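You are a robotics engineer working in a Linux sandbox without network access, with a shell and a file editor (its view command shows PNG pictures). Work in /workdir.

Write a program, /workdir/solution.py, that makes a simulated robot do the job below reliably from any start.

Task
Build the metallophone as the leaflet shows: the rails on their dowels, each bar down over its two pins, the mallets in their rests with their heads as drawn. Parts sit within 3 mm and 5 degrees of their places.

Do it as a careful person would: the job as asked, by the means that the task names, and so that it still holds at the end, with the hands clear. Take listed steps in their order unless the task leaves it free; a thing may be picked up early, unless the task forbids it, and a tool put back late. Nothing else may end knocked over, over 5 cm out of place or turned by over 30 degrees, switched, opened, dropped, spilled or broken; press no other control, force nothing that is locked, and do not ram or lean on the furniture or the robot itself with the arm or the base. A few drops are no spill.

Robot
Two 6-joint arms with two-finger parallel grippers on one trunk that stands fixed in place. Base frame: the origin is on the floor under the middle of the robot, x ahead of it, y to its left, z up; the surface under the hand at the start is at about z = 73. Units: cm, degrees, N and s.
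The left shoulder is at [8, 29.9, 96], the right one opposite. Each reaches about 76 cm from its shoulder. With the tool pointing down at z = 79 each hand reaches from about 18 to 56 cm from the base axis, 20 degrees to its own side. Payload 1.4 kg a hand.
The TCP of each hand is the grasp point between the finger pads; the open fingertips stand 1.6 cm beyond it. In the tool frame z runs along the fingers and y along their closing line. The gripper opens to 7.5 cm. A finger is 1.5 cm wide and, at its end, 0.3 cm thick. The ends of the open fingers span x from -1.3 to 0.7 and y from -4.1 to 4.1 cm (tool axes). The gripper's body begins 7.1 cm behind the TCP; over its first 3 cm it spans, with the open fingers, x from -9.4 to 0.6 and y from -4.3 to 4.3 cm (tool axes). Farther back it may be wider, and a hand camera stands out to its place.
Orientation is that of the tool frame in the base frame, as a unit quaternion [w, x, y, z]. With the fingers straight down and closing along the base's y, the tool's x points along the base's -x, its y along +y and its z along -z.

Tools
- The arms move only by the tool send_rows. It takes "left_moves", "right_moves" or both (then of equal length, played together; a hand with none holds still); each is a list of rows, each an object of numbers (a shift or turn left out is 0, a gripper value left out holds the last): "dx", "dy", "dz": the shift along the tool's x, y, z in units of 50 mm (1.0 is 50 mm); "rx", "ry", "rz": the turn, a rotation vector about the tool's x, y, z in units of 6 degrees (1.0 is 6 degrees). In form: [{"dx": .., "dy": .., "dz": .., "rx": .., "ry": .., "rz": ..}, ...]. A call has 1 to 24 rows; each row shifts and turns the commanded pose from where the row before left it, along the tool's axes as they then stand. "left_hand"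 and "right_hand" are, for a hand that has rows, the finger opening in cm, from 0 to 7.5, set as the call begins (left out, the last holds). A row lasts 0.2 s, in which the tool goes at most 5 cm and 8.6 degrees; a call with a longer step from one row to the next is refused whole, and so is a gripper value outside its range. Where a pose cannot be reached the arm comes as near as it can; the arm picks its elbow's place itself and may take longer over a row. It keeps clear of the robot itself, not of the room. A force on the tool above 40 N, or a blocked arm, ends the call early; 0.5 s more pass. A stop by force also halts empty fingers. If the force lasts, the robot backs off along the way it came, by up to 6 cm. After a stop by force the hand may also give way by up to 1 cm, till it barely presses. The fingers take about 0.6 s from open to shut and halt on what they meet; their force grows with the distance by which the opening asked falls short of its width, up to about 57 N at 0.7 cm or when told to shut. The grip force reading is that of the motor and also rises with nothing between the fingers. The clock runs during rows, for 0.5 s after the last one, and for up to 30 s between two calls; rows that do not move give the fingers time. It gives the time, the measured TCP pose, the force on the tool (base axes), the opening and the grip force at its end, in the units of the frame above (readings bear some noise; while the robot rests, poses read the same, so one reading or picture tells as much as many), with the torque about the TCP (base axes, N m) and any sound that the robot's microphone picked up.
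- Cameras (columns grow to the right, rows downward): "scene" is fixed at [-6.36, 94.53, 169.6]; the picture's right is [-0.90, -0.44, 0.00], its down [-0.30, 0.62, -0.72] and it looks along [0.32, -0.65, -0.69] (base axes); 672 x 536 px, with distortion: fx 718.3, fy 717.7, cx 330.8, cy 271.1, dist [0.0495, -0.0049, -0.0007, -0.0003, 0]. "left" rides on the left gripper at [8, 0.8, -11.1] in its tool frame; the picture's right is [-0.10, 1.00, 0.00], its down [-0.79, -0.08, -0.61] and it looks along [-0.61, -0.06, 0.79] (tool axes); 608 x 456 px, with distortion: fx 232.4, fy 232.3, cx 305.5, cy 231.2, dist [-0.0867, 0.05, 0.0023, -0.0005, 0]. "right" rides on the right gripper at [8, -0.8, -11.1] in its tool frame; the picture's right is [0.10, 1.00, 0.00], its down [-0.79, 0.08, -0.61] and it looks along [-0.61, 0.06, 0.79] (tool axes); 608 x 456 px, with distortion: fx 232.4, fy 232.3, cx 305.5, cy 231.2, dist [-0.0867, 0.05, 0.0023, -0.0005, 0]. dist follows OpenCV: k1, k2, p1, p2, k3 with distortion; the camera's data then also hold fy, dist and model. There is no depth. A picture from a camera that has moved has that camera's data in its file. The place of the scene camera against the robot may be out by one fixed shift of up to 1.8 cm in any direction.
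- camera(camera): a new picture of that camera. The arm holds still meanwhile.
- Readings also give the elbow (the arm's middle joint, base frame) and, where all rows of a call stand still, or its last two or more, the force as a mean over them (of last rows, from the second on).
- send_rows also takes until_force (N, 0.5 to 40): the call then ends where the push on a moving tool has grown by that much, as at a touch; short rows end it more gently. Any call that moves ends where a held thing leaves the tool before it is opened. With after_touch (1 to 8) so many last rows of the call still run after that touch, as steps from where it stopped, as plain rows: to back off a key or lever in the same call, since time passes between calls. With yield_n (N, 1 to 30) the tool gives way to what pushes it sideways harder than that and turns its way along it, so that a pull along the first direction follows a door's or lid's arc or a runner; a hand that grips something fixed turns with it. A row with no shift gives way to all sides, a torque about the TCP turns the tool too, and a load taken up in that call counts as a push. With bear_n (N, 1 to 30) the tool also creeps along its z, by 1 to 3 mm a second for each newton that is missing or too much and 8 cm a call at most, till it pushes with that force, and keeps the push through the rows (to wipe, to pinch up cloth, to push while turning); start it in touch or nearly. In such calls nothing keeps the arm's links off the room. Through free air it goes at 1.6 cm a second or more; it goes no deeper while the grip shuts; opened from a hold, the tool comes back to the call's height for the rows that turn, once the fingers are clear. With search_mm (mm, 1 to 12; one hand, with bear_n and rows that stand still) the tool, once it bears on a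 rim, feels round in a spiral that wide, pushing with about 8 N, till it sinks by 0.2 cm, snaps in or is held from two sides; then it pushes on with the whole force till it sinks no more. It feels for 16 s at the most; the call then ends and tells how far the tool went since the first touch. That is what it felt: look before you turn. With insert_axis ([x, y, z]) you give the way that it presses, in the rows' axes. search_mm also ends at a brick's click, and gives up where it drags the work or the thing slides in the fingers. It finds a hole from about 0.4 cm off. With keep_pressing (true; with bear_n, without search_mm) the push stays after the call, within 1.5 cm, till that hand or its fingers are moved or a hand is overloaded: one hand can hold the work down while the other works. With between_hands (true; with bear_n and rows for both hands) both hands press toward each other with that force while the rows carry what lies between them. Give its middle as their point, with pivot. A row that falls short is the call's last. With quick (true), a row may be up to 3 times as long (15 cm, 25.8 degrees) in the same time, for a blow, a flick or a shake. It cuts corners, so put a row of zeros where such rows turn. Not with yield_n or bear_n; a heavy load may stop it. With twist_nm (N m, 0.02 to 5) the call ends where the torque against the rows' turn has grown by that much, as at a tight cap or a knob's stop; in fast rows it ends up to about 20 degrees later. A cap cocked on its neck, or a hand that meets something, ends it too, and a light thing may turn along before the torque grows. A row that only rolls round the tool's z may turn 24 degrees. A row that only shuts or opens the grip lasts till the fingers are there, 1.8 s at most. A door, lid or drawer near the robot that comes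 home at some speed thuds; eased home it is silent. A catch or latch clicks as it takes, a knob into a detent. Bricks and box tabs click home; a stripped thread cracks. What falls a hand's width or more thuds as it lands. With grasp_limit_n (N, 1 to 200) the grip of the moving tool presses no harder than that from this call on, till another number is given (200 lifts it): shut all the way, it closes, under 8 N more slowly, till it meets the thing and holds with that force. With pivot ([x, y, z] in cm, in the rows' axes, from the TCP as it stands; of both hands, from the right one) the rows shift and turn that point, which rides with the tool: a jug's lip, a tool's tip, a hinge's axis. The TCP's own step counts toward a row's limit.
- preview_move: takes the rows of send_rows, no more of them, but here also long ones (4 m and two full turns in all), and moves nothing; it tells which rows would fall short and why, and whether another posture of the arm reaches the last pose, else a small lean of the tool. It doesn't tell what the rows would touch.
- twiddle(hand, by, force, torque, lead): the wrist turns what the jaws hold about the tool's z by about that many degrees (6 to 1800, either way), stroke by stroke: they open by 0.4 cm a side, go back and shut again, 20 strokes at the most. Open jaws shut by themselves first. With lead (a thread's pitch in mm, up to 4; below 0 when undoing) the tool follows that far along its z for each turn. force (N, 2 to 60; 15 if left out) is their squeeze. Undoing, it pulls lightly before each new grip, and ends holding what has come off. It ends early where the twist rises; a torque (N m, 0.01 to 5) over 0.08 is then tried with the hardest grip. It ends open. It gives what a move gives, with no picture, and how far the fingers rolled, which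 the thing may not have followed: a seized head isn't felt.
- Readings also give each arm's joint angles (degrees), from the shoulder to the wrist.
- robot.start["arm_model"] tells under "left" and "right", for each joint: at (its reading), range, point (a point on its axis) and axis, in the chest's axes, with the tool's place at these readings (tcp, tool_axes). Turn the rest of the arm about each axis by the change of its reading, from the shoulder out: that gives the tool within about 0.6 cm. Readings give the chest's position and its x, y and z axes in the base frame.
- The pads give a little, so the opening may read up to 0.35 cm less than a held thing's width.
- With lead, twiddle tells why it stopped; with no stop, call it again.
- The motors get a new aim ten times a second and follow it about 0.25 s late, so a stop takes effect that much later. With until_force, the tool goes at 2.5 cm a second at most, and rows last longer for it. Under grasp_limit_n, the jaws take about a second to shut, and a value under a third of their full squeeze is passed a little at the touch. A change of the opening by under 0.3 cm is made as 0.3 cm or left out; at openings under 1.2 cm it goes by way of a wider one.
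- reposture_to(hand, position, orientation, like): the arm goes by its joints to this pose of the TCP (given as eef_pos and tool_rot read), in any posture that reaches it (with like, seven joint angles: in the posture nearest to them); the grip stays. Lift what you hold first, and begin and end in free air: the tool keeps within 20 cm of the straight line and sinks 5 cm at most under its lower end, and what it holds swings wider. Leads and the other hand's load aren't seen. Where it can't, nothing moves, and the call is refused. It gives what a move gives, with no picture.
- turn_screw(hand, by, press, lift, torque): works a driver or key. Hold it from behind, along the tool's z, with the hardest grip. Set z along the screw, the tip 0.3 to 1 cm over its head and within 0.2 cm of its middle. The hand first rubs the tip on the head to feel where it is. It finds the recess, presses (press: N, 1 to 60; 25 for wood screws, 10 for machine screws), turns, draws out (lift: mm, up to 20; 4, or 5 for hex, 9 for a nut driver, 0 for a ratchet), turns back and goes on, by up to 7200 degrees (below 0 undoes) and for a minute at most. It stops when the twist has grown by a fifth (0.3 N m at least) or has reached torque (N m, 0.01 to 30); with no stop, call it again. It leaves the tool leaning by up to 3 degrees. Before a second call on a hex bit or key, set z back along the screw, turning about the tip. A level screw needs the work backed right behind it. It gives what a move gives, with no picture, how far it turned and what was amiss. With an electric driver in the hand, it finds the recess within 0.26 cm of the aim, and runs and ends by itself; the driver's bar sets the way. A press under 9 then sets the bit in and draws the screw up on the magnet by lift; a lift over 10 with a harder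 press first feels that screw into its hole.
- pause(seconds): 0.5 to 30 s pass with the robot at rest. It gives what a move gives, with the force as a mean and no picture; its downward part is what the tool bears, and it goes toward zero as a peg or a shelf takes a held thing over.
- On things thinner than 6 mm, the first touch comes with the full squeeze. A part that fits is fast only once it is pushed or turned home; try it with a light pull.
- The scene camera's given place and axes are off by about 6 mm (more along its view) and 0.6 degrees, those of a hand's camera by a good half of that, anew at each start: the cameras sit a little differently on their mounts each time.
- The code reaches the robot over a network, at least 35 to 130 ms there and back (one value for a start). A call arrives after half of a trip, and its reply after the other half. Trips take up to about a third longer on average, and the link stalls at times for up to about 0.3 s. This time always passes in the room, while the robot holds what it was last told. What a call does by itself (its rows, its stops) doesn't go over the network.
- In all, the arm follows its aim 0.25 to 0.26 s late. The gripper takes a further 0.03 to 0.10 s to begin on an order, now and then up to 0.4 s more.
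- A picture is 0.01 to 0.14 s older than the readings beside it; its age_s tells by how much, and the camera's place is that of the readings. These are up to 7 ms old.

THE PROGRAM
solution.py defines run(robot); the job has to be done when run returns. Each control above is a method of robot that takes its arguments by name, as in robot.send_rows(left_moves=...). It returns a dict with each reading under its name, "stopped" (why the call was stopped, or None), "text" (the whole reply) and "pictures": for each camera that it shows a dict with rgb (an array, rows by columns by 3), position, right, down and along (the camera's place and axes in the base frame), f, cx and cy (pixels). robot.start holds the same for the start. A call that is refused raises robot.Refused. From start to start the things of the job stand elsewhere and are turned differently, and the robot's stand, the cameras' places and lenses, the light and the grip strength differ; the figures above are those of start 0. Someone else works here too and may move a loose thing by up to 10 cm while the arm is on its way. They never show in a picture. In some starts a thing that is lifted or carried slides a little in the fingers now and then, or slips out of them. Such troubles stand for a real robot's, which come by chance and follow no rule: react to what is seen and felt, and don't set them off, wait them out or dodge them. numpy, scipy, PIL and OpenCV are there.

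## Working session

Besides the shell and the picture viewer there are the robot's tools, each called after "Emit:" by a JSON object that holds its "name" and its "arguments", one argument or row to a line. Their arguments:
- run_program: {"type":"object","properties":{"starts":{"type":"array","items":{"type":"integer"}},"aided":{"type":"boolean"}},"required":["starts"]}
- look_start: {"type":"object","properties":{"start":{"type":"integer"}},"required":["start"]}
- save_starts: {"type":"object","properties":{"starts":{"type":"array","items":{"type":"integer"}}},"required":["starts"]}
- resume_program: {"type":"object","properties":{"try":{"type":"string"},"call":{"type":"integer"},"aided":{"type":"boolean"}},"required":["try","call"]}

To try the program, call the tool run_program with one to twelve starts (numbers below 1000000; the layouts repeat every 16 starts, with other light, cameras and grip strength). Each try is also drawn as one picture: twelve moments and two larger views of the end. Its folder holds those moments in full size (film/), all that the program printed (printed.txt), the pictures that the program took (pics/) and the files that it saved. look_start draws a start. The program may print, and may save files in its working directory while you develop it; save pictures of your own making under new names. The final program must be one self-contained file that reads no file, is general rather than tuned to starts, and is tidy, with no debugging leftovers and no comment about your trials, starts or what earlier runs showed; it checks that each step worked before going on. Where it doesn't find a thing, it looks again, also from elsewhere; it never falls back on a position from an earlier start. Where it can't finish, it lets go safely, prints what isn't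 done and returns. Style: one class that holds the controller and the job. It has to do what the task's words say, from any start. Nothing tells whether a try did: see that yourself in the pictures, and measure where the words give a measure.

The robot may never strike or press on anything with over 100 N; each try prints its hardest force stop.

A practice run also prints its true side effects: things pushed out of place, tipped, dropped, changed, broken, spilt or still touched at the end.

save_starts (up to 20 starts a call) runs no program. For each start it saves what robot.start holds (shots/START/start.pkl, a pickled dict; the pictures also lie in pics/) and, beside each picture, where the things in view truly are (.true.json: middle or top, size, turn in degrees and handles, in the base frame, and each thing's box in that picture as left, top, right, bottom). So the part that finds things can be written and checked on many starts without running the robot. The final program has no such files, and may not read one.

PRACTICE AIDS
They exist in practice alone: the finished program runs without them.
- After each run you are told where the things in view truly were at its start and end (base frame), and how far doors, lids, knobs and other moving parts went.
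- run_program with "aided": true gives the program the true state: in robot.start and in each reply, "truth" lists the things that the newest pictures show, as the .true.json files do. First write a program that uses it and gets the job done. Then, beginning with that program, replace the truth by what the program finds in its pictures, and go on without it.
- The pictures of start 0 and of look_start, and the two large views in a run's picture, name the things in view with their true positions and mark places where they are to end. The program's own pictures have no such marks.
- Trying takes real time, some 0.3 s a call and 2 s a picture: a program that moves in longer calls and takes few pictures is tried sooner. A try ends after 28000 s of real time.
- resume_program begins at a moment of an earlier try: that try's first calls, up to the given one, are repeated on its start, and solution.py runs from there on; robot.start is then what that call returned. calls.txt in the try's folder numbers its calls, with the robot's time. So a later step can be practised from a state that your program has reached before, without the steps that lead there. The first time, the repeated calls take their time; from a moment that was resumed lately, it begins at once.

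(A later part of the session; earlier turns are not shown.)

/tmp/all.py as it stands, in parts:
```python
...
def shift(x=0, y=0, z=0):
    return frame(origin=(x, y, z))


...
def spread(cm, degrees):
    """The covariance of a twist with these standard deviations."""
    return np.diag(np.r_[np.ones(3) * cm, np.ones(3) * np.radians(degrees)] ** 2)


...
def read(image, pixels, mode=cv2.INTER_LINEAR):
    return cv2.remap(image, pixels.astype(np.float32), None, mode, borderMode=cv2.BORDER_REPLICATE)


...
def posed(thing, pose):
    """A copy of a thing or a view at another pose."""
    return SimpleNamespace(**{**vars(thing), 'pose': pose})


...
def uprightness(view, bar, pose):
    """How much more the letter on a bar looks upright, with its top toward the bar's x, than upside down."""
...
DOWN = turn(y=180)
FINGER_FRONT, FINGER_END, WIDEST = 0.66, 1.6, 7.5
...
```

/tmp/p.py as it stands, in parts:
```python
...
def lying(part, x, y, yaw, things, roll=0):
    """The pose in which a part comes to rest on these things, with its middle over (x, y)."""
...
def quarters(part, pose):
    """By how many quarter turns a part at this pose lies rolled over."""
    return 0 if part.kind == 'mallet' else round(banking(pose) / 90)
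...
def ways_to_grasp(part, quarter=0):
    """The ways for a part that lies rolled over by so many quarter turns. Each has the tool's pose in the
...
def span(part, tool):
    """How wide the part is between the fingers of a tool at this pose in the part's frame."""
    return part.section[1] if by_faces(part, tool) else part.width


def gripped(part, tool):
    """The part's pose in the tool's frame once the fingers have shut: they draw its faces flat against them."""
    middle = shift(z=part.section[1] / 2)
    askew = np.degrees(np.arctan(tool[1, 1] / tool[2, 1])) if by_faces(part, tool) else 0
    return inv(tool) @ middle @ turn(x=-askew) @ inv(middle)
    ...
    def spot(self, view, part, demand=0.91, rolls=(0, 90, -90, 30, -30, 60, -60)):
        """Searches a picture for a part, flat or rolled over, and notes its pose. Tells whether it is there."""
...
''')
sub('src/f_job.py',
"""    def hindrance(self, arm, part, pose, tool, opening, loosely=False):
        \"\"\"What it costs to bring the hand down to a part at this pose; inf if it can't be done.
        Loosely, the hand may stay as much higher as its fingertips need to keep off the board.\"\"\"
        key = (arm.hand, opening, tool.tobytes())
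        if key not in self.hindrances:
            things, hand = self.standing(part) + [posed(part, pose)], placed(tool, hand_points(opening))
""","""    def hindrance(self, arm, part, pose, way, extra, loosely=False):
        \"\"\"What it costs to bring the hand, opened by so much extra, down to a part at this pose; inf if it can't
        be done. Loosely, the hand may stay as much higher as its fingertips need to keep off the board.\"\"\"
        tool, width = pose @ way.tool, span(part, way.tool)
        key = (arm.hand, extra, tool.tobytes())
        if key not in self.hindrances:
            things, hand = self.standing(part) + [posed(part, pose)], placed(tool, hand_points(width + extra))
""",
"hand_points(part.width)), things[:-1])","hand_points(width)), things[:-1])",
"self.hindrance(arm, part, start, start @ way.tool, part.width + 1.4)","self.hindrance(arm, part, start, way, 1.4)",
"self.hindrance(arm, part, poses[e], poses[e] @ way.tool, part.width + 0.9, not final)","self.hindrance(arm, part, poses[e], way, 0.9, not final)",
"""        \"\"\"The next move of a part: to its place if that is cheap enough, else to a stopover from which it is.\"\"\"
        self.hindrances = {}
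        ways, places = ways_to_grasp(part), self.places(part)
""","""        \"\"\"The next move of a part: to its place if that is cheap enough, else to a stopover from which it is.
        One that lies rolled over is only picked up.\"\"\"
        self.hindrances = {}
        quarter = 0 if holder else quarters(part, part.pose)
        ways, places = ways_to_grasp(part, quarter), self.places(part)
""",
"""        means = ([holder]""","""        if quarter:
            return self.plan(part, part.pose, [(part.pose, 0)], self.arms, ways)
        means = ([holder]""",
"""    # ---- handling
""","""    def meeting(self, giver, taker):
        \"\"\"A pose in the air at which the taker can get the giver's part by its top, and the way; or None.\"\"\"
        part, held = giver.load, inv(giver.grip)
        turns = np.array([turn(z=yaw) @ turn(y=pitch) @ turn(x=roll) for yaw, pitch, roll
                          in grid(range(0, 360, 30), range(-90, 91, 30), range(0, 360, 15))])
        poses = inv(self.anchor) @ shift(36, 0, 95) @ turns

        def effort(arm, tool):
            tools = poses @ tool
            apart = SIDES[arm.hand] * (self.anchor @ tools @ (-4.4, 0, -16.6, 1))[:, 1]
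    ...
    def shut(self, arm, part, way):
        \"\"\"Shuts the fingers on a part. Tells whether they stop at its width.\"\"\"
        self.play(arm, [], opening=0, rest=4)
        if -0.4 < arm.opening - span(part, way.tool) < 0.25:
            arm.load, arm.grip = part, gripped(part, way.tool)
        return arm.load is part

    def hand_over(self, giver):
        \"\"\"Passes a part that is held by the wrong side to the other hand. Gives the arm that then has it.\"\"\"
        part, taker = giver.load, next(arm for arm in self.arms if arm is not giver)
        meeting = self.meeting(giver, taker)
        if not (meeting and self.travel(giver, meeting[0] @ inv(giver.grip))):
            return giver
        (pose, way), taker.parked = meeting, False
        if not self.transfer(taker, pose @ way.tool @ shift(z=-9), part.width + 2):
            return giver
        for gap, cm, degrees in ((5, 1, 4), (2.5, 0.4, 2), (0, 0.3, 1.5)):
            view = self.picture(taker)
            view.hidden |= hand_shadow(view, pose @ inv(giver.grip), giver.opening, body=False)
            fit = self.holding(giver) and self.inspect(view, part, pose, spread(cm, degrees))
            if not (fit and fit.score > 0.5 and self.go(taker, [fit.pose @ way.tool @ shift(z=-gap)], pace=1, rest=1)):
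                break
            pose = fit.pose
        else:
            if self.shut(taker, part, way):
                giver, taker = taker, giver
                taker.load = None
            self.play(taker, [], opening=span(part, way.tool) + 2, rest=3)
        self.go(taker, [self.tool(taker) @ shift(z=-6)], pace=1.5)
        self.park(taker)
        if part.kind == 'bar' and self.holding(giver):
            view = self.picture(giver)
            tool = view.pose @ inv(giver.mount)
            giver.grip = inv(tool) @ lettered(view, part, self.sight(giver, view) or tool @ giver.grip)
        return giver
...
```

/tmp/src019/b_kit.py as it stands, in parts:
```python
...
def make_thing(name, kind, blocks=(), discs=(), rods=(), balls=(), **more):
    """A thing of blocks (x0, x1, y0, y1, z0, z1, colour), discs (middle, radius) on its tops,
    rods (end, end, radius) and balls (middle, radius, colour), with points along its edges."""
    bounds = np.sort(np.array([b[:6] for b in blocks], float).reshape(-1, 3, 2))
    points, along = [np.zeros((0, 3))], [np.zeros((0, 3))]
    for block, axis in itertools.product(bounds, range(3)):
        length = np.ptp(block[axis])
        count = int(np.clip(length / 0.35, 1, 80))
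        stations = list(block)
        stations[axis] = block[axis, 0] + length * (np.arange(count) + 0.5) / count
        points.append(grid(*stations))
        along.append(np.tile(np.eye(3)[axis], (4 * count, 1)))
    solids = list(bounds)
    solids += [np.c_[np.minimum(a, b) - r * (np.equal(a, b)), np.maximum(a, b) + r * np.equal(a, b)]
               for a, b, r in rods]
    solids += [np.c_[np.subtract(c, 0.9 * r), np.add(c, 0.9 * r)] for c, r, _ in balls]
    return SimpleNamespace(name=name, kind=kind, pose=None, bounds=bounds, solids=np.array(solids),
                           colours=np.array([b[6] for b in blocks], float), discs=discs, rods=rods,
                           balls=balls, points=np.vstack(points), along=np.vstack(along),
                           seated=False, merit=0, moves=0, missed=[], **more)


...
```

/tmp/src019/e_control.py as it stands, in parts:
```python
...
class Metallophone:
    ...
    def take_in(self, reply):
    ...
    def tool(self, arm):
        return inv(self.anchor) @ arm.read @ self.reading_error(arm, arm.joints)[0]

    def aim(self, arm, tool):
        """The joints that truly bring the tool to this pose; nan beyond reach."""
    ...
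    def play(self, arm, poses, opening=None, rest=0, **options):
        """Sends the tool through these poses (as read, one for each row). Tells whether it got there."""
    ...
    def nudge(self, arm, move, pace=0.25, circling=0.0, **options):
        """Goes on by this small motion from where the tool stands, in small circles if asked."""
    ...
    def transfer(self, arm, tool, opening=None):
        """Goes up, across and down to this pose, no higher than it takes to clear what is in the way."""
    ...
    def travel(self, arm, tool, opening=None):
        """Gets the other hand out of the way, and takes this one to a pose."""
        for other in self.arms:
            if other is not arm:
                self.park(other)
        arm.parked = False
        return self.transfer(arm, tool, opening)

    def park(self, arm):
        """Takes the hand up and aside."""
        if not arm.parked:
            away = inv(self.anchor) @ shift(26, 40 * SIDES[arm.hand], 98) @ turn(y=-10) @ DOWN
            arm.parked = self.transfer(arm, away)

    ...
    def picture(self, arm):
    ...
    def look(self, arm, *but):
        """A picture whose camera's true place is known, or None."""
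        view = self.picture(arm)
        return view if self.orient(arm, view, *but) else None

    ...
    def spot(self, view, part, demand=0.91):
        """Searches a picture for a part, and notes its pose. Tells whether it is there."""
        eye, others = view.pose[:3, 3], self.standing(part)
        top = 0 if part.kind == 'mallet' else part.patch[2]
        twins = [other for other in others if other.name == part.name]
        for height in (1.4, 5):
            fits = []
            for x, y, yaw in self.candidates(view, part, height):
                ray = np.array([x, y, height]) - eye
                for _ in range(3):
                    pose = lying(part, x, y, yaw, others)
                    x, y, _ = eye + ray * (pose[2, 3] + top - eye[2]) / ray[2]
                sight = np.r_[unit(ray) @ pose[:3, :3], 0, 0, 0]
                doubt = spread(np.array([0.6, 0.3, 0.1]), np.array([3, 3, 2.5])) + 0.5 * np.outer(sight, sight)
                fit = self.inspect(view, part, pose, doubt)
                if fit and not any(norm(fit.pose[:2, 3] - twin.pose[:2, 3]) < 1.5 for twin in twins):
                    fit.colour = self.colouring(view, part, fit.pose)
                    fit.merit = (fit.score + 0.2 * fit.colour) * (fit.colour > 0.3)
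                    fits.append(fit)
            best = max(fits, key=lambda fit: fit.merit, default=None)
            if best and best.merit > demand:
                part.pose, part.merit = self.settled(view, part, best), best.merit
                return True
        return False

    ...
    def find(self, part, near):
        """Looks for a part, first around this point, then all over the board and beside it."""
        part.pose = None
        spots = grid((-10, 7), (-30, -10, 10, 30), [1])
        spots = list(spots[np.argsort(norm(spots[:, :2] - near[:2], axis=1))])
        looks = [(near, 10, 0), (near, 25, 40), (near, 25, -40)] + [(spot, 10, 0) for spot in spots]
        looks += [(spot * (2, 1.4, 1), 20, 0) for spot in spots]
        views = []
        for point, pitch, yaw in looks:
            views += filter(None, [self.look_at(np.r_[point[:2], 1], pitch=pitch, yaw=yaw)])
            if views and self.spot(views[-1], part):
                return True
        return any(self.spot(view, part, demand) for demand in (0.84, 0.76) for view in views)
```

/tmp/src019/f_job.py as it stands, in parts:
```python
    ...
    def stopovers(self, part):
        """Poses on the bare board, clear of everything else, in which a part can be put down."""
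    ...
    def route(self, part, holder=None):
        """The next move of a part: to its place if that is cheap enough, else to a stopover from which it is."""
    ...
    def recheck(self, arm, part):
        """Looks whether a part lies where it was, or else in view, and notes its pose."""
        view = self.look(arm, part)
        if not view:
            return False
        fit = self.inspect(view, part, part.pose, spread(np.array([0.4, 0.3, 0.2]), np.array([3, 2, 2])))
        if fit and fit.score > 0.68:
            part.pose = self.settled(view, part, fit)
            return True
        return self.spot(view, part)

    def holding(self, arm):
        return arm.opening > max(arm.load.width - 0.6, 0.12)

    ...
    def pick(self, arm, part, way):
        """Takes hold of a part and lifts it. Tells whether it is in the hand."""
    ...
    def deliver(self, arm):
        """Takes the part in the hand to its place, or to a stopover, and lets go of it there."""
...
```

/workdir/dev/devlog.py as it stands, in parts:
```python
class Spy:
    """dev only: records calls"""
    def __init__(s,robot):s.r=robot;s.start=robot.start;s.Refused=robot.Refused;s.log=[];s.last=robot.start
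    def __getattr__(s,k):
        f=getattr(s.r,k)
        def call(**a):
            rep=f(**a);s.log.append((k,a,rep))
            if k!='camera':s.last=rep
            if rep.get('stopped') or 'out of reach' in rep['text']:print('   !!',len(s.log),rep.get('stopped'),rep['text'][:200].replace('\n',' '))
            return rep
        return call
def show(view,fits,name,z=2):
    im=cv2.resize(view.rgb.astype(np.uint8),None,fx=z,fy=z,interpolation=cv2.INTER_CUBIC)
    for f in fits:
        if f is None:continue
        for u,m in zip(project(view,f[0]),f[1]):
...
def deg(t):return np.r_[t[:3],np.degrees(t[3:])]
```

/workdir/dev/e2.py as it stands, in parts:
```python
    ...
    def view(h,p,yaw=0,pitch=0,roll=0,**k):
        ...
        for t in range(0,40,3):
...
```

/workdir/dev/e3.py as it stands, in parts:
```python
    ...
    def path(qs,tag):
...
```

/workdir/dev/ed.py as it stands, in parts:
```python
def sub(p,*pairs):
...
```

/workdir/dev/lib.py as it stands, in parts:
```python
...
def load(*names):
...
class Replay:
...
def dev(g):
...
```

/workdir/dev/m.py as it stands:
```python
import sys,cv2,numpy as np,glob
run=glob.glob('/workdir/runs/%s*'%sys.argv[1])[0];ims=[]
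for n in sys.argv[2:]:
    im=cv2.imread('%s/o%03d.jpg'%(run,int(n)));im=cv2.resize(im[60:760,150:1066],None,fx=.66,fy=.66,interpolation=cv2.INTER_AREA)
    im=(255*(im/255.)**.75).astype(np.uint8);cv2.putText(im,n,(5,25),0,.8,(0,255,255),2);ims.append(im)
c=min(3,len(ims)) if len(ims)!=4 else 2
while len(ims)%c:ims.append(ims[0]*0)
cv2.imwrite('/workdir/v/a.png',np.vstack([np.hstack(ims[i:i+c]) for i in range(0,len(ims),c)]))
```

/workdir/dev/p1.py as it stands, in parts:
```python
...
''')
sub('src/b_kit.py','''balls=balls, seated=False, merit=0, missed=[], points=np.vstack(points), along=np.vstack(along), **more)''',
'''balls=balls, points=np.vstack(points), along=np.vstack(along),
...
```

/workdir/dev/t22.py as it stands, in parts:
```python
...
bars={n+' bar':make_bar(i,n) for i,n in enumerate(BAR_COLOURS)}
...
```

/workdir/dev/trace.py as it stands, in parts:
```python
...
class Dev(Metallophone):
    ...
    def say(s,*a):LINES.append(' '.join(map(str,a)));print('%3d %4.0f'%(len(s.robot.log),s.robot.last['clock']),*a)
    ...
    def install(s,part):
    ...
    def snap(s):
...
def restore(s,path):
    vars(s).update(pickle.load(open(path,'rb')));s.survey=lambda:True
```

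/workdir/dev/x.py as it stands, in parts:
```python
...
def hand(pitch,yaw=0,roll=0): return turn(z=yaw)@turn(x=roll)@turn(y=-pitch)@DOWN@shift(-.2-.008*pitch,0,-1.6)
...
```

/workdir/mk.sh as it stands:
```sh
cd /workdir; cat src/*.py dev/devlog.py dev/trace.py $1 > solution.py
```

```bash
cd /workdir/dev && python - <<'EOF'
s=open('/tmp/p.py').read()
i=s.index('    def hand_over(self, giver):');j=s.index('""",\n)',i)
s=s[:i]+'''    def hand_over(self, giver):
        \\"\\"\\"Passes a part that is held by the wrong side to the other hand. Gives the arm that then has it.\\"\\"\\"
        part, taker = giver.load, next(arm for arm in self.arms if arm is not giver)
        meeting = self.meeting(giver, taker)
        if not (meeting and self.travel(giver, meeting[0] @ inv(giver.grip))):
            return giver
        (pose, way), taker.parked = meeting, False
        near = self.transfer(taker, pose @ way.tool @ shift(z=-9), part.width + 2)
        for gap, cm, degrees in ((5, 1, 4), (2.5, 0.4, 2), (0.5, 0.3, 1.5), (-0.15, 0.2, 1)):
            fit = near and self.holding(giver) and self.inspect(self.picture(taker), part, pose, spread(cm, degrees))
            near = fit and fit.score > 0.5
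            if near:
                pose = fit.pose
                near = self.nudge(taker, pose @ way.tool @ shift(z=-gap) @ inv(self.tool(taker)), pace=0.6)
        keeper, other = (taker, giver) if near and self.shut(taker, part, way) else (giver, taker)
        other.load = None
        self.play(other, [], opening=min(other.opening + 2, WIDEST), rest=3)
        self.nudge(other, shift(*-7 * self.tool(other)[:3, 2]), pace=1)
        self.park(other)
        return keeper
'''+s[j:]
s+='''
sub('src/f_job.py',
"    def stopovers(self, part):","    def stopovers(self, part, roll=0):",
"lying(part, 0, 0, 0, [posed(self.board, shift(10))]),","lying(part, 0, 0, 0, [posed(self.board, shift(10))], roll),",
"""            ends = [(pose, 0.1 * norm(pose[:3, 3] - part.pose[:3, 3])) for pose in self.stopovers(part)]
""","""            roll = 90 * quarters(part, DOWN @ arm.grip)
            ends = [(pose, 0.1 * norm(pose[:3, 3] - part.pose[:3, 3])) for pose in self.stopovers(part, roll)]
            self.hindrances = {}
""",
"""            move = self.route(part)
            if not move:
                self.find(part, part.pose[:3, 3])
            elif self.pick(move.arm, part, move.way):
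                self.deliver(move.arm)
            elif move.arm.load:
                self.abandon(move.arm)
""","""            move, rolled = self.route(part), quarters(part, part.pose)
            if not move:
                self.find(part, part.pose[:3, 3])
            elif not self.pick(move.arm, part, move.way):
                if move.arm.load:
                    self.abandon(move.arm)
            elif rolled:
                self.abandon(self.hand_over(move.arm))
            else:
                self.deliver(move.arm)
""")
sub('dev/trace.py',"'up %.2f'%uprightness(view,part,part.pose) if part.kind=='bar' else ''","'bank %.0f'%banking(part.pose)","def spot(s,view,part,*a):","def spot(s,view,part,*a,**k):","super().spot(view,part,*a)","super().spot(view,part,*a,**k)",
"    def abandon(s,arm):","""    def meeting(s,a,b):
        t=time.process_time();m=super().meeting(a,b)
        if m:s.say('MEETING',s.aim(a,m[0]@inv(a.grip)).round(),s.aim(b,m[0]@m[1].tool).round(),m[1].tool[:3,3],'%.0fs'%(time.process_time()-t))
        else:s.say('MEETING NONE')
        return m
    handing=False
    def hand_over(s,a):
        s.handing=True;b=super().hand_over(a);s.handing=False;s.say('HANDED',b is not a,b.opening);return b
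    def inspect(s,view,part,pose,*a):
        f=super().inspect(view,part,pose,*a)
        if f:view.checks.append((part,f))
        if s.handing and f:s.say('   sees %.2f/%d'%(f.score,f.met.sum()),deg(f.twist));s.snap()
        return f
    def abandon(s,arm):""","'ABANDON','FIND'","'ABANDON','HANDED','FIND'")
sub('src/e_control.py',"            view.checks = getattr(view, 'checks', []) + [(part, fit)]\\n","")
'''
open('/tmp/p.py','w').write(s)
EOF
python /tmp/p.py && cat > t23.py <<'EOF'
from lib import *
g=load();dev(g);globals().update(g)
import os;os.chdir('/tmp')
R=Replay('019_start34');s=Dev(Spy(R))
st=sorted(glob.glob('/workdir/runs/019_start34/state*.pkl'))[-1];print(st)
old=pickle.load(open(st,'rb'))
new={(p.name):p for p in s.parts}
for p in old['parts']:
    q=new[p.name]
    for k in('section','patch','discs'):
        if hasattr(q,k):setattr(p,k,getattr(q,k))
vars(s).update(old)
part=s.bars[5];part.pose=None
for n in(283,285,287,289,439):
    k,a,r=R.rec[n-1]
    if k!='camera':continue
    arm=s.arms[a['camera']=='right'];s.take_in(R.rec[n-2][2]);R.i=n-1
    v=s.look(arm);t=time.time();print(n,s.spot(v,part),'%.1fs'%(time.time()-t),' '.join('%.2f/%.2f@%.0f'%(f.score,getattr(f,'colour',0),banking(f.pose)) for p,f in v.checks if f.score>.65))
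m=s.route(part)
arm=m.arm;arm.load=part;arm.grip=gripped(part,m.way.tool);arm.opening=.45
print(quarters(part,DOWN@arm.grip),quarters(part,part.pose),m.way.tool,arm.grip)
s.meeting(arm,s.arms[arm is s.arms[0]])
for q in(1,-1,2):
  for p in(part,s.rails[0]):
    for w in ways_to_grasp(p,q)[::171]:
      for arm in s.arms:
        if p.kind=='rail' and q==2:continue
        arm.load=p;arm.grip=gripped(p,w.tool);arm.opening=span(p,w.tool);print(p.kind,q,quarters(p,DOWN@arm.grip),end=' ');s.meeting(arm,s.arms[arm is s.arms[0]]);arm.load=None
      if q!=2:break
EOF
timeout 500 python t23.py 2>&1 | cut -c1-220 | head -70
```

```text
/workdir/runs/019_start34/state267.pkl
  1    0   spot blue bar [14.12 28.51  2.19] 90 tilt 47 0.60/0.45 0.49/0.46 0.76 cam 0.75/783 d0.13/0.3 box 0.76 -0.6,0.3,-0.1 bank 47
283 True 1.8s 0.78/0.95@87 0.77/0.95@-93 0.83/1.00@47 0.75/0.94@-60 0.65/0.60@51 0.67/0.50@45 0.76/0.00@90
  2    0   spot blue bar [13.12 28.5   2.3 ] 89 tilt 90 0.58/0.72 0.48/0.54 0.79 cam 0.76/557 d0.15/0.3 box 0.75 -0.7,0.3,-0.1 bank 90
285 True 1.9s 0.79/0.79@88 0.79/0.79@-92 0.77/1.00@46 0.67/0.78@45 0.79/0.00@90
  3    0   spot blue bar [13.64 28.55  2.3 ] 90 tilt 90 0.48/0.43 0.39/0.42 0.82 cam 0.77/1218 d0.22/0.4 box 0.74 -0.6,0.2,-0.1 bank -90
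287 True 1.7s 0.84/0.87@88 0.84/0.87@-92 0.66/0.51@-26 0.83/0.87@87 0.70/0.84@-61 0.82/0.00@-90
  4    0   spot blue bar [13.19 28.53  2.3 ] 90 tilt 90 0.68/0.70 0.53/0.62 0.79 cam 0.77/1148 d0.19/0.1 box 0.77 -0.5,0.1,-0.1 bank 90
289 True 1.6s 0.81/0.98@87 0.81/0.98@-93 0.80/0.71@-30 0.82/0.98@84 0.80/0.97@-60 0.69/0.70@42 0.68/0.70@42 0.79/0.00@90
439 False 0.5s 
  5    0 ROUTE blue bar left final c15 t23/23 l9/9  0s
1 1 [[ 0.98 -0.   -0.17  0.1 ]
 [-0.16  0.36 -0.92  1.39]
 [ 0.06  0.93  0.35 -0.29]
 [ 0.    0.    0.    1.  ]] [[ 0.98 -0.17  0.    0.16]
 [-0.    0.    1.   -0.25]
 [-0.17 -0.98 -0.    1.49]
 [ 0.    0.    0.    1.  ]]
  5    0 MEETING [-39.  -1. 138.  -9. -28. 106.] [ 33.   3. 113.  28.  25.  18.] [-4.14  0.    1.41] 2s
bar 1 1   5    0 MEETING [-37.   1. 125.   2. -12. -24.] [ 35.  -4. 146. -32.  25.  -9.] [-2.3   0.    1.39] 2s
bar 1 1   5    0 MEETING [ 18.  35. 100.  45.  71.  75.] [-57.  -3. 153. -44.  46. -63.] [-4.67  0.    1.11] 3s
rail 1 1   5    0 MEETING [-32.   3. 142. -36. -33.  -2.] [ 18.   8. 145. -25.  42.  50.] [-7.71 -1.17  3.15] 2s
rail 1 1   5    0 MEETING [ 29.  -1. 141. -19.  52. -92.] [-21.  33.  80.  49. -44.  23.] [-7.71 -0.89  3.38] 2s
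bar -1 -1   5    0 MEETING [-46.   4. 116.  27. -10. 108.] [24. 33. 83. 56. 46. 42.] [-0.9  -0.    1.39] 2s
bar -1 -1   5    0 MEETING [ 36.  -3. 129.  -2.  15.  27.] [-36.   1. 142. -28. -21.  13.] [-2.3   0.    1.39] 3s
rail -1 -1   5    0 MEETING [-31.   3. 138. -19. -49.  93.] [ 20.  30.  83.  47.  45. -22.] [-7.71  0.89  3.38] 1s
rail -1 -1   5    0 MEETING [ 26.  18. 100.  34.  43.  29.] [-30.  -3. 129.  27. -20. -86.] [-7.71 -0.1   3.42] 3s
bar 2 2   5    0 MEETING [-25.  13. 130. -28. -63.  24.] [ 25.   8. 125.  -1.  59. -38.] [-1.1   0.    1.39] 2s
bar 2 2   5    0 MEETING [ 25.   6. 140. -39.  53.  -7.] [-24.  24. 101.  35. -69.  61.] [-1.1   0.    1.39] 3s
bar 2 -2   5    0 MEETING [-30.  14. 108.  23. -50.  48.] [ 19.  33. 110.  28.  69.  99.] [-1.82 -0.    1.42] 2s
bar 2 -2   5    0 MEETING [ 34.   0. 126.  -0.  33. -22.] [-26.  16. 129. -21. -60.  32.] [-2.91  0.    1.32] 4s
bar 2 -2   5    0 MEETING [-29.   8. 125.  -8. -49.  30.] [ 19.  33. 110.  28.  69.  99.] [-1.82 -0.    1.42] 2s
bar 2 -2   5    0 MEETING [ 34.  -2. 139. -24.  31. -12.] [-21.  32. 106.  33. -64. -99.] [-1.69 -0.    1.42] 3s
bar 2 2   5    0 MEETING [-30.   8. 139. -41. -43.  14.] [ 19.  33. 110.  28.  69.  99.] [-1.82 -0.    1.42] 2s
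bar 2 2   5    0 MEETING [ 28.   5. 143. -44.  47. -11.] [-21.  32. 106.  33. -64. -99.] [-1.69 -0.    1.42] 4s
bar 2 2   5    0 MEETING [-30.  17. 104.  28. -53.  51.] [ 22.  -1. 138. -29.  56.  -8.] [4.67 0.   1.11] 2s
bar 2 2   5    0 MEETING [ 28.  17. 103.  34.  56. -55.] [-22.   7. 128. -17. -65.  27.] [4.67 0.   1.11] 4s
bar 2 2   5    0 MEETING [-26.  20. 106.  23. -66.  52.] [ 26.  -6. 142. -30.  41.   4.] [4.67 0.   1.11] 2s
bar 2 2   5    0 MEETING [ 23.  23. 104.  44.  50. 108.] [-29.  -0. 140. -30. -36.  -1.] [-3.37  0.    1.11] 3s
bar 2 2   5    0 MEETING [ -21.   30.  106.   32.  -69. -103.] [ 28.   3. 141. -33.  46. -16.] [0.41 0.   1.32] 2s
bar 2 2   5    0 MEETING [ 19.  29. 108.  34.  69. 100.] [-30.   7. 137. -30. -42.  19.] [0.41 0.   1.32] 3s
bar 2 2   5    0 MEETING [ -23.   25.  106.   35.  -58. -106.] [ 25.  10. 126.  -5.  59. -37.] [1.48 0.   1.3 ] 2s
bar 2 2   5    0 MEETING [ 21.  28. 100.  48.  59.  94.] [-37.   3. 141. -29. -21.  12.] [1.48 0.   1.3 ] 4s
bar 2 2   5    0 MEETING [-24.  27.  99.  47. -49. -99.] [ 28.  -2. 137. -24.  46. -16.] [-2.79  0.    1.32] 2s
bar 2 2   5    0 MEETING [ 22.  25. 103.  44.  49. 100.] [-30.   2. 134. -22. -42.  19.] [-2.79  0.    1.32] 3s
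bar 2 -2   5    0 MEETING [-20.  26. 108.  31. -68. -96.] [ 39.  -6. 143. -26.  18. -22.] [-0.04  0.    1.35] 2s
bar 2 -2   5    0 MEETING [ 18.  21. 117.  18.  67. 108.] [-27.  11. 121.  -0. -56.  38.] [ 0.1  -0.    1.39] 3s
```

```bash
cd /workdir/dev && cat > /tmp/p.py <<'EOF'
import sys;sys.path.insert(0,'/workdir/dev')
from ed import *
sub('src/e_control.py',
"""                    fit.merit = (fit.score + 0.2 * fit.colour - 0.03 * bool(roll)) * (fit.colour > 0.3)
                    fits.append(fit)
            best = max(fits, key=lambda fit: fit.merit, default=None)
""","""                    fit.merit = (fit.score + 0.2 * fit.colour) * (fit.colour > 0.3)
                    fit.oddity = np.interp(abs(banking(fit.pose)), (5, 20, 70, 85), (0, 0.08, 0.08, 0.03))
                    fits.append(fit)
            best = max(fits, key=lambda fit: fit.merit - fit.oddity, default=None)
""",
"""        part.pose = None
        spots = grid""","""        part.pose, part.searches = None, part.searches + 1
        spots = grid""",
"""        looks = [(near, 10, 0), (near, 25, 40), (near, 25, -40)] + [(spot, 10, 0) for spot in spots]
        looks += [(spot * (2, 1.4, 1), 20, 0) for spot in spots]
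""","""        slants = np.roll([(25, -40), (10, 0), (25, 40), (-10, 60), (-10, -60)], -part.searches, axis=0)
        looks = [(near, *slant) for slant in slants] + [(spot, 10, 0) for spot in spots]
        looks += [(spot * (2, 1.4, 1), 20, 0) for spot in spots]
""")
sub('src/b_kit.py',"moves=0, missed","moves=0, searches=0, missed")
sub('dev/trace.py',"    vars(s).update(pickle.load(open(path,'rb')));s.survey=lambda:True","""    old=pickle.load(open(path,'rb'));new={p.name:p for p in s.parts}
    for p in old['parts']:vars(p).update({k:v for k,v in vars(new[p.name]).items() if k not in('pose','seated','merit','moves','missed')})
    for a,b in zip(old['arms'],s.arms):
        for k,v in vars(b).items():vars(a).setdefault(k,v)
    vars(s).update(old);s.survey=lambda:True;s.take_in(s.robot.start)
def loose(s):
    for a in s.arms:a.sent=a.read;a.parked=False""")
EOF
python /tmp/p.py; cat > e21.py <<'EOF'

def main(s):
    restore(s,'/workdir/runs/019_start34/state267.pkl');loose(s)
    part=s.bars[5];s.find(part,part.pose[:3,3]);part.moves=1
    print(s.install(part))
EOF
cd ..; ./mk.sh dev/e21.py; sed -n '278,281p' runs/019_start34/calls.txt | cut -c1-150
```

```text
278 583.2 s camera
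279 586.9 s send_rows
280 588.5 s send_rows
281 590.6 s send_rows
```

Emit:
{"name": "resume_program", "arguments": {
  "try": "019_start34",
  "call": 279
}}

```text
start 34: the program ran to its end; ended at 594 s after 4 calls; force stops 0; side effects: none; picture: runs/020_start34/film.png
truly, at the start (base frame, cm): pin rail middle [43.7, 4.0, 75.3], turned -90.0 degrees; pin rail middle [38.5, 4.0, 75.3], turned -90.0 degrees; tone bar middle [54.4, -24.5, 75.3], turned 0.0 degrees; tone bar middle [59.8, 32.5, 75.3], turned 0.0 degrees; tone bar middle [65.2, -24.5, 75.3], turned 0.0 degrees; tone bar middle [49.0, 32.5, 75.3], turned 0.0 degrees; tone bar middle [49.0, -24.5, 75.3], turned 0.0 degrees; tone bar middle [65.2, 32.5, 75.3], turned 0.0 degrees; tone bar middle [59.8, -24.5, 75.3], turned 0.0 degrees; tone bar middle [54.4, 32.5, 75.3], turned 0.0 degrees; lesson mallet middle [40.4, 32.0, 75.4], turned 90.0 degrees; lesson mallet middle [40.4, -24.0, 75.4], turned -90.0 degrees; workbench lamp switch middle [30.8, -65.2, 63.3], turned to 7.0 degrees (shut -7.0, open 7.0); yellow choir t-shirt middle [68.0, -50.4, 76.3], its own corners (two of the hem, then the upper outer ends) [[61.4, -50.7, 73.1], [67.1, -50.9, 73.1], [70.8, -60.2, 73.1], [62.3, -42.6, 73.6]], the middle of its top edge [76.2, -51.0, 73.2], 20% lying open
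truly, at the end (base frame, cm): pin rail middle [57.3, 4.1, 78.7], turned -88.0 degrees; pin rail middle [63.7, 4.1, 78.7], turned -93.0 degrees; tone bar middle [60.6, 17.5, 79.1], turned -90.0 degrees; tone bar middle [60.5, 13.7, 79.1], turned -90.0 degrees; tone bar middle [60.6, 9.9, 79.1], turned -90.0 degrees; tone bar middle [60.6, 6.0, 79.1], turned -90.0 degrees; tone bar middle [60.4, 2.2, 79.1], turned -90.0 degrees; tone bar middle [65.0, 32.5, 76.2], turned -177.0 degrees; tone bar middle [59.8, -24.5, 75.3], turned 0.0 degrees; tone bar middle [54.4, 32.5, 75.3], turned 0.0 degrees; lesson mallet middle [40.4, 32.0, 75.4], turned 90.0 degrees; lesson mallet middle [40.4, -24.0, 75.4], turned -90.0 degrees; orange record cloth middle [67.8, 56.3, 75.0], its own corners [[66.5, 55.5, 73.1], [60.5, 49.1, 73.6], [74.5, 50.0, 73.1], [72.0, 63.8, 73.1]], 29% lying open; metallophone sound box middle [57.3, 4.0, 76.2], turned -90.0 degrees; metallophone work board middle [51.5, 4.0, 74.4], turned -90.0 degrees; preamplifier work board middle [68.5, 38.0, 53.7], turned -90.0 degrees
truly, parts that move: workbench lamp switch turns from -7 (shut) to 7 (open) degrees: 7 at the start, 7 to 7 on the way, 7 at the end
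  0  587 FIND blue bar [13.52 28.37  1.2 ]
  4  594   spot blue bar [13.14 28.54  2.3 ] 90 tilt 90 0.47/0.70 0.48/0.53 0.79 cam 0.75/818 d0.09/0.2 box 0.77 -0.6,0.2,-0.1 bank 90
  4  594  found True
Traceback (most recent call last):
  File "solution.py", line 1700, in run
    try:main(s)
        ~~~~^^^
  File "solution.py", line 1718, in main
    print(s.install(part))
          ~~~~~~~~~^^^^^^
  File "solution.py", line 1618, in install
    if not part.seated:s.dump()
                       ~~~~~~^^
  File "solution.py", line 1621, in dump
    pickle.dump({k:v for k,v in vars(s).items() if k not in('robot','view','hindrances')},open('state%03d.pkl'%len(s.robot.log),'wb'))
    ~~~~~~~~~~~^^^^^^^^^^^^^^^^^^^^^^^^^^^^^^^^^^^^^^^^^^^^^^^^^^^^^^^^^^^^^^^^^^^^^^^^^^^^^^^^^^^^^^^^^^^^^^^^^^^^^^^^^^^^^^^^^^^^^^^
AttributeError: Can't get local object 'restore.<locals>.<lambda>'
Traceback (most recent call last):
  File "solution.py", line 1700, in run
    try:main(s)
        ~~~~^^^
  File "solution.py", line 1718, in main
    print(s.install(part))
          ~~~~~~~~~^^^^^^
  File "solution.py", line 1618, in install
    if not part.seated:s.dump()
                       ~~~~~~^^
  File "solution.py", line 1621, in dump
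    pickle.dump({k:v for k,v in vars(s).items() if k not in('robot','view','hindrances')},open('state%03d.pkl'%len(s.robot.log),'wb'))
    ~~~~~~~~~~~^^^^^^^^^^^^^^^^^^^^^^^^^^^^^^^^^^^^^^^^^^^^^^^^^^^^^^^^^^^^^^^^^^^^^^^^^^^^^^^^^^^^^^^^^^^^^^^^^^^^^^^^^^^^^^^^^^^^^^^
AttributeError: Can't get local object 'restore.<locals>.<lambda>'

BRIEF {'FIND': 1}
calls 4 pictures 1 clock 593.9
```

```bash
cd /workdir && sed -i "s/if k not in('robot','view','hindrances')}/if k not in('robot','view','hindrances','survey')}/" dev/trace.py && ./mk.sh dev/e21.py
```

```text
(no output)
```

Emit:
{"name": "resume_program", "arguments": {
  "try": "019_start34",
  "call": 279
}}

```text
start 34: the program ran to its end; ended at 763 s after 72 calls; force stops 0; side effects: none; picture: runs/021_start34/film.png
truly, at the start (base frame, cm): pin rail middle [43.7, 4.0, 75.3], turned -90.0 degrees; pin rail middle [38.5, 4.0, 75.3], turned -90.0 degrees; tone bar middle [54.4, -24.5, 75.3], turned 0.0 degrees; tone bar middle [59.8, 32.5, 75.3], turned 0.0 degrees; tone bar middle [65.2, -24.5, 75.3], turned 0.0 degrees; tone bar middle [49.0, 32.5, 75.3], turned 0.0 degrees; tone bar middle [49.0, -24.5, 75.3], turned 0.0 degrees; tone bar middle [65.2, 32.5, 75.3], turned 0.0 degrees; tone bar middle [59.8, -24.5, 75.3], turned 0.0 degrees; tone bar middle [54.4, 32.5, 75.3], turned 0.0 degrees; lesson mallet middle [40.4, 32.0, 75.4], turned 90.0 degrees; lesson mallet middle [40.4, -24.0, 75.4], turned -90.0 degrees; workbench lamp switch middle [30.8, -65.2, 63.3], turned to 7.0 degrees (shut -7.0, open 7.0); yellow choir t-shirt middle [68.0, -50.4, 76.3], its own corners (two of the hem, then the upper outer ends) [[61.4, -50.7, 73.1], [67.1, -50.9, 73.1], [70.8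, -60.2, 73.1], [62.3, -42.6, 73.6]], the middle of its top edge [76.2, -51.0, 73.2], 20% lying open
truly, at the end (base frame, cm): pin rail middle [57.3, 4.1, 78.7], turned -88.0 degrees; pin rail middle [63.7, 4.1, 78.7], turned -93.0 degrees; tone bar middle [60.6, 17.5, 79.1], turned -90.0 degrees; tone bar middle [60.5, 13.7, 79.1], turned -90.0 degrees; tone bar middle [60.6, 9.9, 79.1], turned -90.0 degrees; tone bar middle [60.6, 6.0, 79.1], turned -90.0 degrees; tone bar middle [60.4, 2.2, 79.1], turned -90.0 degrees; tone bar middle [65.0, 32.5, 76.2], turned -177.0 degrees; tone bar middle [59.8, -24.5, 75.3], turned 0.0 degrees; tone bar middle [54.4, 32.5, 75.3], turned 0.0 degrees; lesson mallet middle [40.4, 32.0, 75.4], turned 90.0 degrees; lesson mallet middle [40.4, -24.0, 75.4], turned -90.0 degrees; orange record cloth middle [67.8, 56.3, 75.0], its own corners [[66.5, 55.5, 73.1], [60.5, 49.1, 73.6], [74.5, 50.0, 73.1], [72.0, 63.8, 73.1]], 29% lying open; metallophone sound box middle [57.3, 4.0, 76.2], turned -90.0 degrees; metallophone work board middle [51.5, 4.0, 74.4], turned -90.0 degrees; preamplifier work board middle [68.5, 38.0, 53.7], turned -90.0 degrees
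truly, parts that move: workbench lamp switch turns from -7 (shut) to 7 (open) degrees: 7 at the start, 7 to 7 on the way, 7 at the end
    0.04  0.   -0.21  0.  ]
 35  676   recheck False cam 0.73/326 d0.17/0.2 0.66 [-0.  0.  0. -0. -0. -0.]
 35  676 FIND blue bar [13.22 28.54  2.3 ]
 38  683   spot blue bar [13.15 28.52  2.3 ] 90 tilt 90 0.57/0.45 0.40/0.39 0.73 cam 0.74/762 d0.13/0.3 box 0.75 -0.5,-0.2,-0.0 bank 90
 38  683  found True
 38  683  PICK FAILED 7.47
 38  683 ROUTE blue bar left final c15 t23/23 l10/10  0s
 40  690   recheck True cam 0.74/375 d0.06/0.1 0.71 0.71 [ 0.    0.    0.12  0.   -0.24 -0.  ]
 42  692   recheck False cam 0.74/327 d0.03/0.1 0.65 [ 0.  0.  0.  0. -0.  0.]
 42  692 FIND blue bar [13.15 28.52  2.3 ]
 46  701   spot blue bar [13.67 28.44  2.3 ] 89 tilt 90 0.61/0.00 0.54/1.00 0.76 cam 0.72/439 d0.04/0.1 box 0.73 -0.5,-0.1,-0.1 bank -90
 46  701  found True
 46  701  PICK FAILED 7.45
 46  701 ROUTE blue bar left final c15 t23/23 l10/10  0s
 49  710   recheck True cam 0.76/386 d0.10/0.1 0.71 0.71 [ 0.06 -0.   -0.06  0.   -0.18 -0.  ]
 51  713   recheck False cam 0.73/332 d0.03/0.1 0.62 [ 0.  0. -0. -0.  0.  0.]
 51  713 FIND blue bar [13.67 28.44  2.3 ]
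 55  723   spot blue bar [15.07 32.69  1.46] 85 tilt 42 0.54/0.55 0.36/0.06 0.39 cam 0.73/555 d0.14/0.1 box 0.72 -0.4,-0.1,-0.1 bank 42
 55  723  found True
 55  723  PICK FAILED 7.45
 55  723 ROUTE blue bar NONE 0s
 55  723 FIND blue bar [15.07 32.69  1.46]
 58  732   spot blue bar [13.22 28.54  2.3 ] 90 tilt 90 0.64/0.66 0.43/0.45 0.81 cam 0.74/1168 d0.06/0.1 box 0.74 -0.5,-0.2,-0.1 bank 90
 58  732  found True
 58  732 ROUTE blue bar left final c15 t23/23 l10/10  0s
 60  738   recheck True cam 0.75/370 d0.10/0.2 0.71 0.72 [-0.03  0.    0.03  0.   -0.32 -0.  ]
 62  741   recheck False cam 0.72/323 d0.10/0.1 0.62 [-0.  0.  0. -0.  0. -0.]
 62  741 FIND blue bar [13.22 28.54  2.3 ]
 65  747   spot blue bar [13.21 28.58  2.3 ] 90 tilt 90 0.65/0.65 0.44/0.45 0.80 cam 0.74/1124 d0.01/0.1 box 0.74 -0.4,-0.4,-0.0 bank 90
 65  747  found True
 65  747  PICK FAILED 7.47
 65  747 ROUTE blue bar left final c15 t23/23 l10/10  0s
 67  754   recheck True cam 0.76/381 d0.08/0.1 0.70 0.70 [-0.08  0.    0.05  0.   -0.26 -0.  ]
 69  756   recheck False cam 0.74/326 d0.07/0.2 0.63 [ 0.  0.  0. -0. -0. -0.]
 69  756 FIND blue bar [13.21 28.58  2.3 ]
 72  763   spot blue bar [13.16 28.53  2.3 ] 90 tilt 90 0.45/0.36 0.38/0.38 0.77 cam 0.75/756 d0.05/0.1 box 0.75 -0.4,-0.4,-0.0 bank 90
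 72  763  found True
 72  763  PICK FAILED 7.5
False
BRIEF {'FIND': 11, 'ROUTE': 10, 'PICK FAILED': 8, 'NONE': 2}
calls 72 pictures 27 clock 763.1
```

```bash
cd /workdir/dev && python - <<'EOF'
from ed import *
sub('src/f_job.py',"        if fit and fit.score > 0.68:","        if fit and fit.score > 0.68 - 0.1 * (quarters(part, part.pose) % 2) - 0.025 * min(part.searches, 4):")
EOF
cd ..; ./mk.sh dev/e21.py
```

```text
(no output)
```

Emit:
{"name": "resume_program", "arguments": {
  "try": "019_start34",
  "call": 279
}}

```text
start 34: the program ran to its end; ended at 726 s after 67 calls; force stops 0; side effects: none; picture: runs/022_start34/film.png
truly, at the start (base frame, cm): pin rail middle [43.7, 4.0, 75.3], turned -90.0 degrees; pin rail middle [38.5, 4.0, 75.3], turned -90.0 degrees; tone bar middle [54.4, -24.5, 75.3], turned 0.0 degrees; tone bar middle [59.8, 32.5, 75.3], turned 0.0 degrees; tone bar middle [65.2, -24.5, 75.3], turned 0.0 degrees; tone bar middle [49.0, 32.5, 75.3], turned 0.0 degrees; tone bar middle [49.0, -24.5, 75.3], turned 0.0 degrees; tone bar middle [65.2, 32.5, 75.3], turned 0.0 degrees; tone bar middle [59.8, -24.5, 75.3], turned 0.0 degrees; tone bar middle [54.4, 32.5, 75.3], turned 0.0 degrees; lesson mallet middle [40.4, 32.0, 75.4], turned 90.0 degrees; lesson mallet middle [40.4, -24.0, 75.4], turned -90.0 degrees; workbench lamp switch middle [30.8, -65.2, 63.3], turned to 7.0 degrees (shut -7.0, open 7.0); yellow choir t-shirt middle [68.0, -50.4, 76.3], its own corners (two of the hem, then the upper outer ends) [[61.4, -50.7, 73.1], [67.1, -50.9, 73.1], [70.8, -60.2, 73.1], [62.3, -42.6, 73.6]], the middle of its top edge [76.2, -51.0, 73.2], 20% lying open
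truly, at the end (base frame, cm): pin rail middle [57.3, 4.1, 78.7], turned -88.0 degrees; pin rail middle [63.7, 4.1, 78.7], turned -93.0 degrees; tone bar middle [60.6, 17.5, 79.1], turned -90.0 degrees; tone bar middle [60.5, 13.7, 79.1], turned -90.0 degrees; tone bar middle [60.6, 9.9, 79.1], turned -90.0 degrees; tone bar middle [60.6, 6.0, 79.1], turned -90.0 degrees; tone bar middle [60.4, 2.2, 79.1], turned -90.0 degrees; tone bar middle [60.5, -1.6, 79.1], turned -90.0 degrees; tone bar middle [59.8, -24.5, 75.3], turned 0.0 degrees; tone bar middle [54.4, 32.5, 75.3], turned 0.0 degrees; lesson mallet middle [40.4, 32.0, 75.4], turned 90.0 degrees; lesson mallet middle [40.4, -24.0, 75.4], turned -90.0 degrees; metallophone sound box middle [57.3, 4.0, 76.2], turned -90.0 degrees; metallophone work board middle [51.5, 4.0, 74.4], turned -90.0 degrees; metallophone leaflet middle [86.3, -0.2, 86.3], turned -86.0 degrees
truly, parts that move: workbench lamp switch turns from -7 (shut) to 7 (open) degrees: 7 at the start, 7 to 7 on the way, 7 at the end
 8  604   recheck True cam 0.74/329 d0.08/0.2 0.61 0.61 [-0.02 -0.   -0.    0.   -0.14  0.  ]
 13  613   watch True w0.45 cam 0.76/330 d0.09/0.1 0.80 slip 0.16/0.8  F1
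 13  613 MEETING [-39.  -1. 137.  -8. -28. 107.] [ 33.   3. 113.  28.  25.  18.] [-4.14  0.    1.41] 1s
 17  626    sees 0.82/80 [ 0.35 -0.41 -0.26  0.58  0.44 -0.31]
 19  629    sees 0.82/84 [-0.07  0.03  0.    0.39 -0.02 -0.2 ]
 21  631    sees 0.82/88 [-0.02 -0.   -0.    0.11 -0.11  0.01]
 23  632    sees 0.80/85 [-0.03  0.03  0.01  0.04  0.05 -0.13]
 29  647 HANDED True 2.08
 29  647 ABANDON 2.08
 31  652   watch True w2.08 cam 0.73/646 d0.29/0.2 box 0.70 -0.7,0.2,-0.1 0.67 0.67 slip 0.05/0.4  F2
 35  660 FIND blue bar [-8.22 15.76  0.29]
 39  671   spot blue bar [-8.38 15.4  -0.  ] 60 tilt 0 0.43/0.68 0.49/0.68 0.85 cam 0.74/1099 d0.10/0.2 box 0.70 -0.6,0.2,-0.1 bank 0
 39  671  found True
 39  671 ROUTE blue bar right final c6 t30/30 l18/13 flush 0s
 43  685   recheck True cam 0.73/728 d0.04/0.1 box 0.70 -0.6,0.2,-0.1 0.86 0.86 [-0.01 -0.09 -0.   -0.    0.   -0.01]
 45  688   recheck True cam 0.72/551 d0.09/0.1 box 0.69 -0.7,0.2,-0.1 0.86 0.85 [ 0.    0.   -0.   -0.    0.   -0.17]
 50  697   watch True w2.08 cam 0.71/406 d0.09/0.1 box 0.68 -0.7,0.2,-0.1 0.71 0.71 slip 0.06/0.7  F1
 50  697  route blue bar right final c1 t29/30 l17/12  0s
 52  703   watch True w2.08 cam 0.74/1228 d0.26/0.3 box 0.74 -0.6,0.2,-0.1 0.83 slip 0.05/0.4 off [-2.7  6.8 35.7 -2.7  5.9 36. ] F0
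 54  706   watch True w2.08 cam 0.75/1181 d0.27/0.3 box 0.73 -0.6,0.3,-0.1 0.82 slip 0.01/0.2 off [-1.6 -4.1 16.4 -1.6 -3.6 16.8] F1
 56  709   watch True w2.08 cam 0.75/1207 d0.04/0.1 box 0.74 -0.6,0.3,-0.1 0.84 slip 0.01/0.0 off [ 1.4 -0.5 17.   1.4 -0.4 17. ] F1
 58  712   watch True w2.08 cam 0.75/1187 d0.01/0.1 box 0.74 -0.6,0.3,-0.1 0.82 slip 0.00/0.1 off [ 1.   1.5 18.5  1.   1.4 18.6] F0
 60  716   watch True w2.08 cam 0.75/1204 d0.03/0.1 box 0.74 -0.6,0.3,-0.1 0.84 slip 0.00/0.1 off [ 0.6  0.5 17.6  0.6  0.5 17.5] F1
 60  716   lower
 62  719   watch True w2.08 cam 0.75/1098 d0.04/0.0 box 0.74 -0.6,0.3,-0.1 0.84 slip 0.01/0.1 off [-0.5  0.1  6.1 -0.5  0.   6.2] F1
 64  721   watch True w2.08 cam 0.75/1086 d0.02/0.1 box 0.74 -0.6,0.3,-0.0 0.80 slip 0.02/0.1 off [-0.1  0.9  2.4 -0.1  0.8  2.4] F2
 67  726   confirm blue bar True True cam 0.74/1217 d0.17/0.2 box 0.73 -0.5,0.3,-0.0 0.84 0.84 [-0.3  1.   0.  -0.3  0.8  0. ]
True
BRIEF {'FIND': 2, 'ROUTE': 2, 'HANDED': 1, 'ABANDON': 1}
calls 67 pictures 21 clock 725.6
```

```bash
cd /workdir && python dev/m.py 022 17 23 31 67
```

```text
(no output)
```

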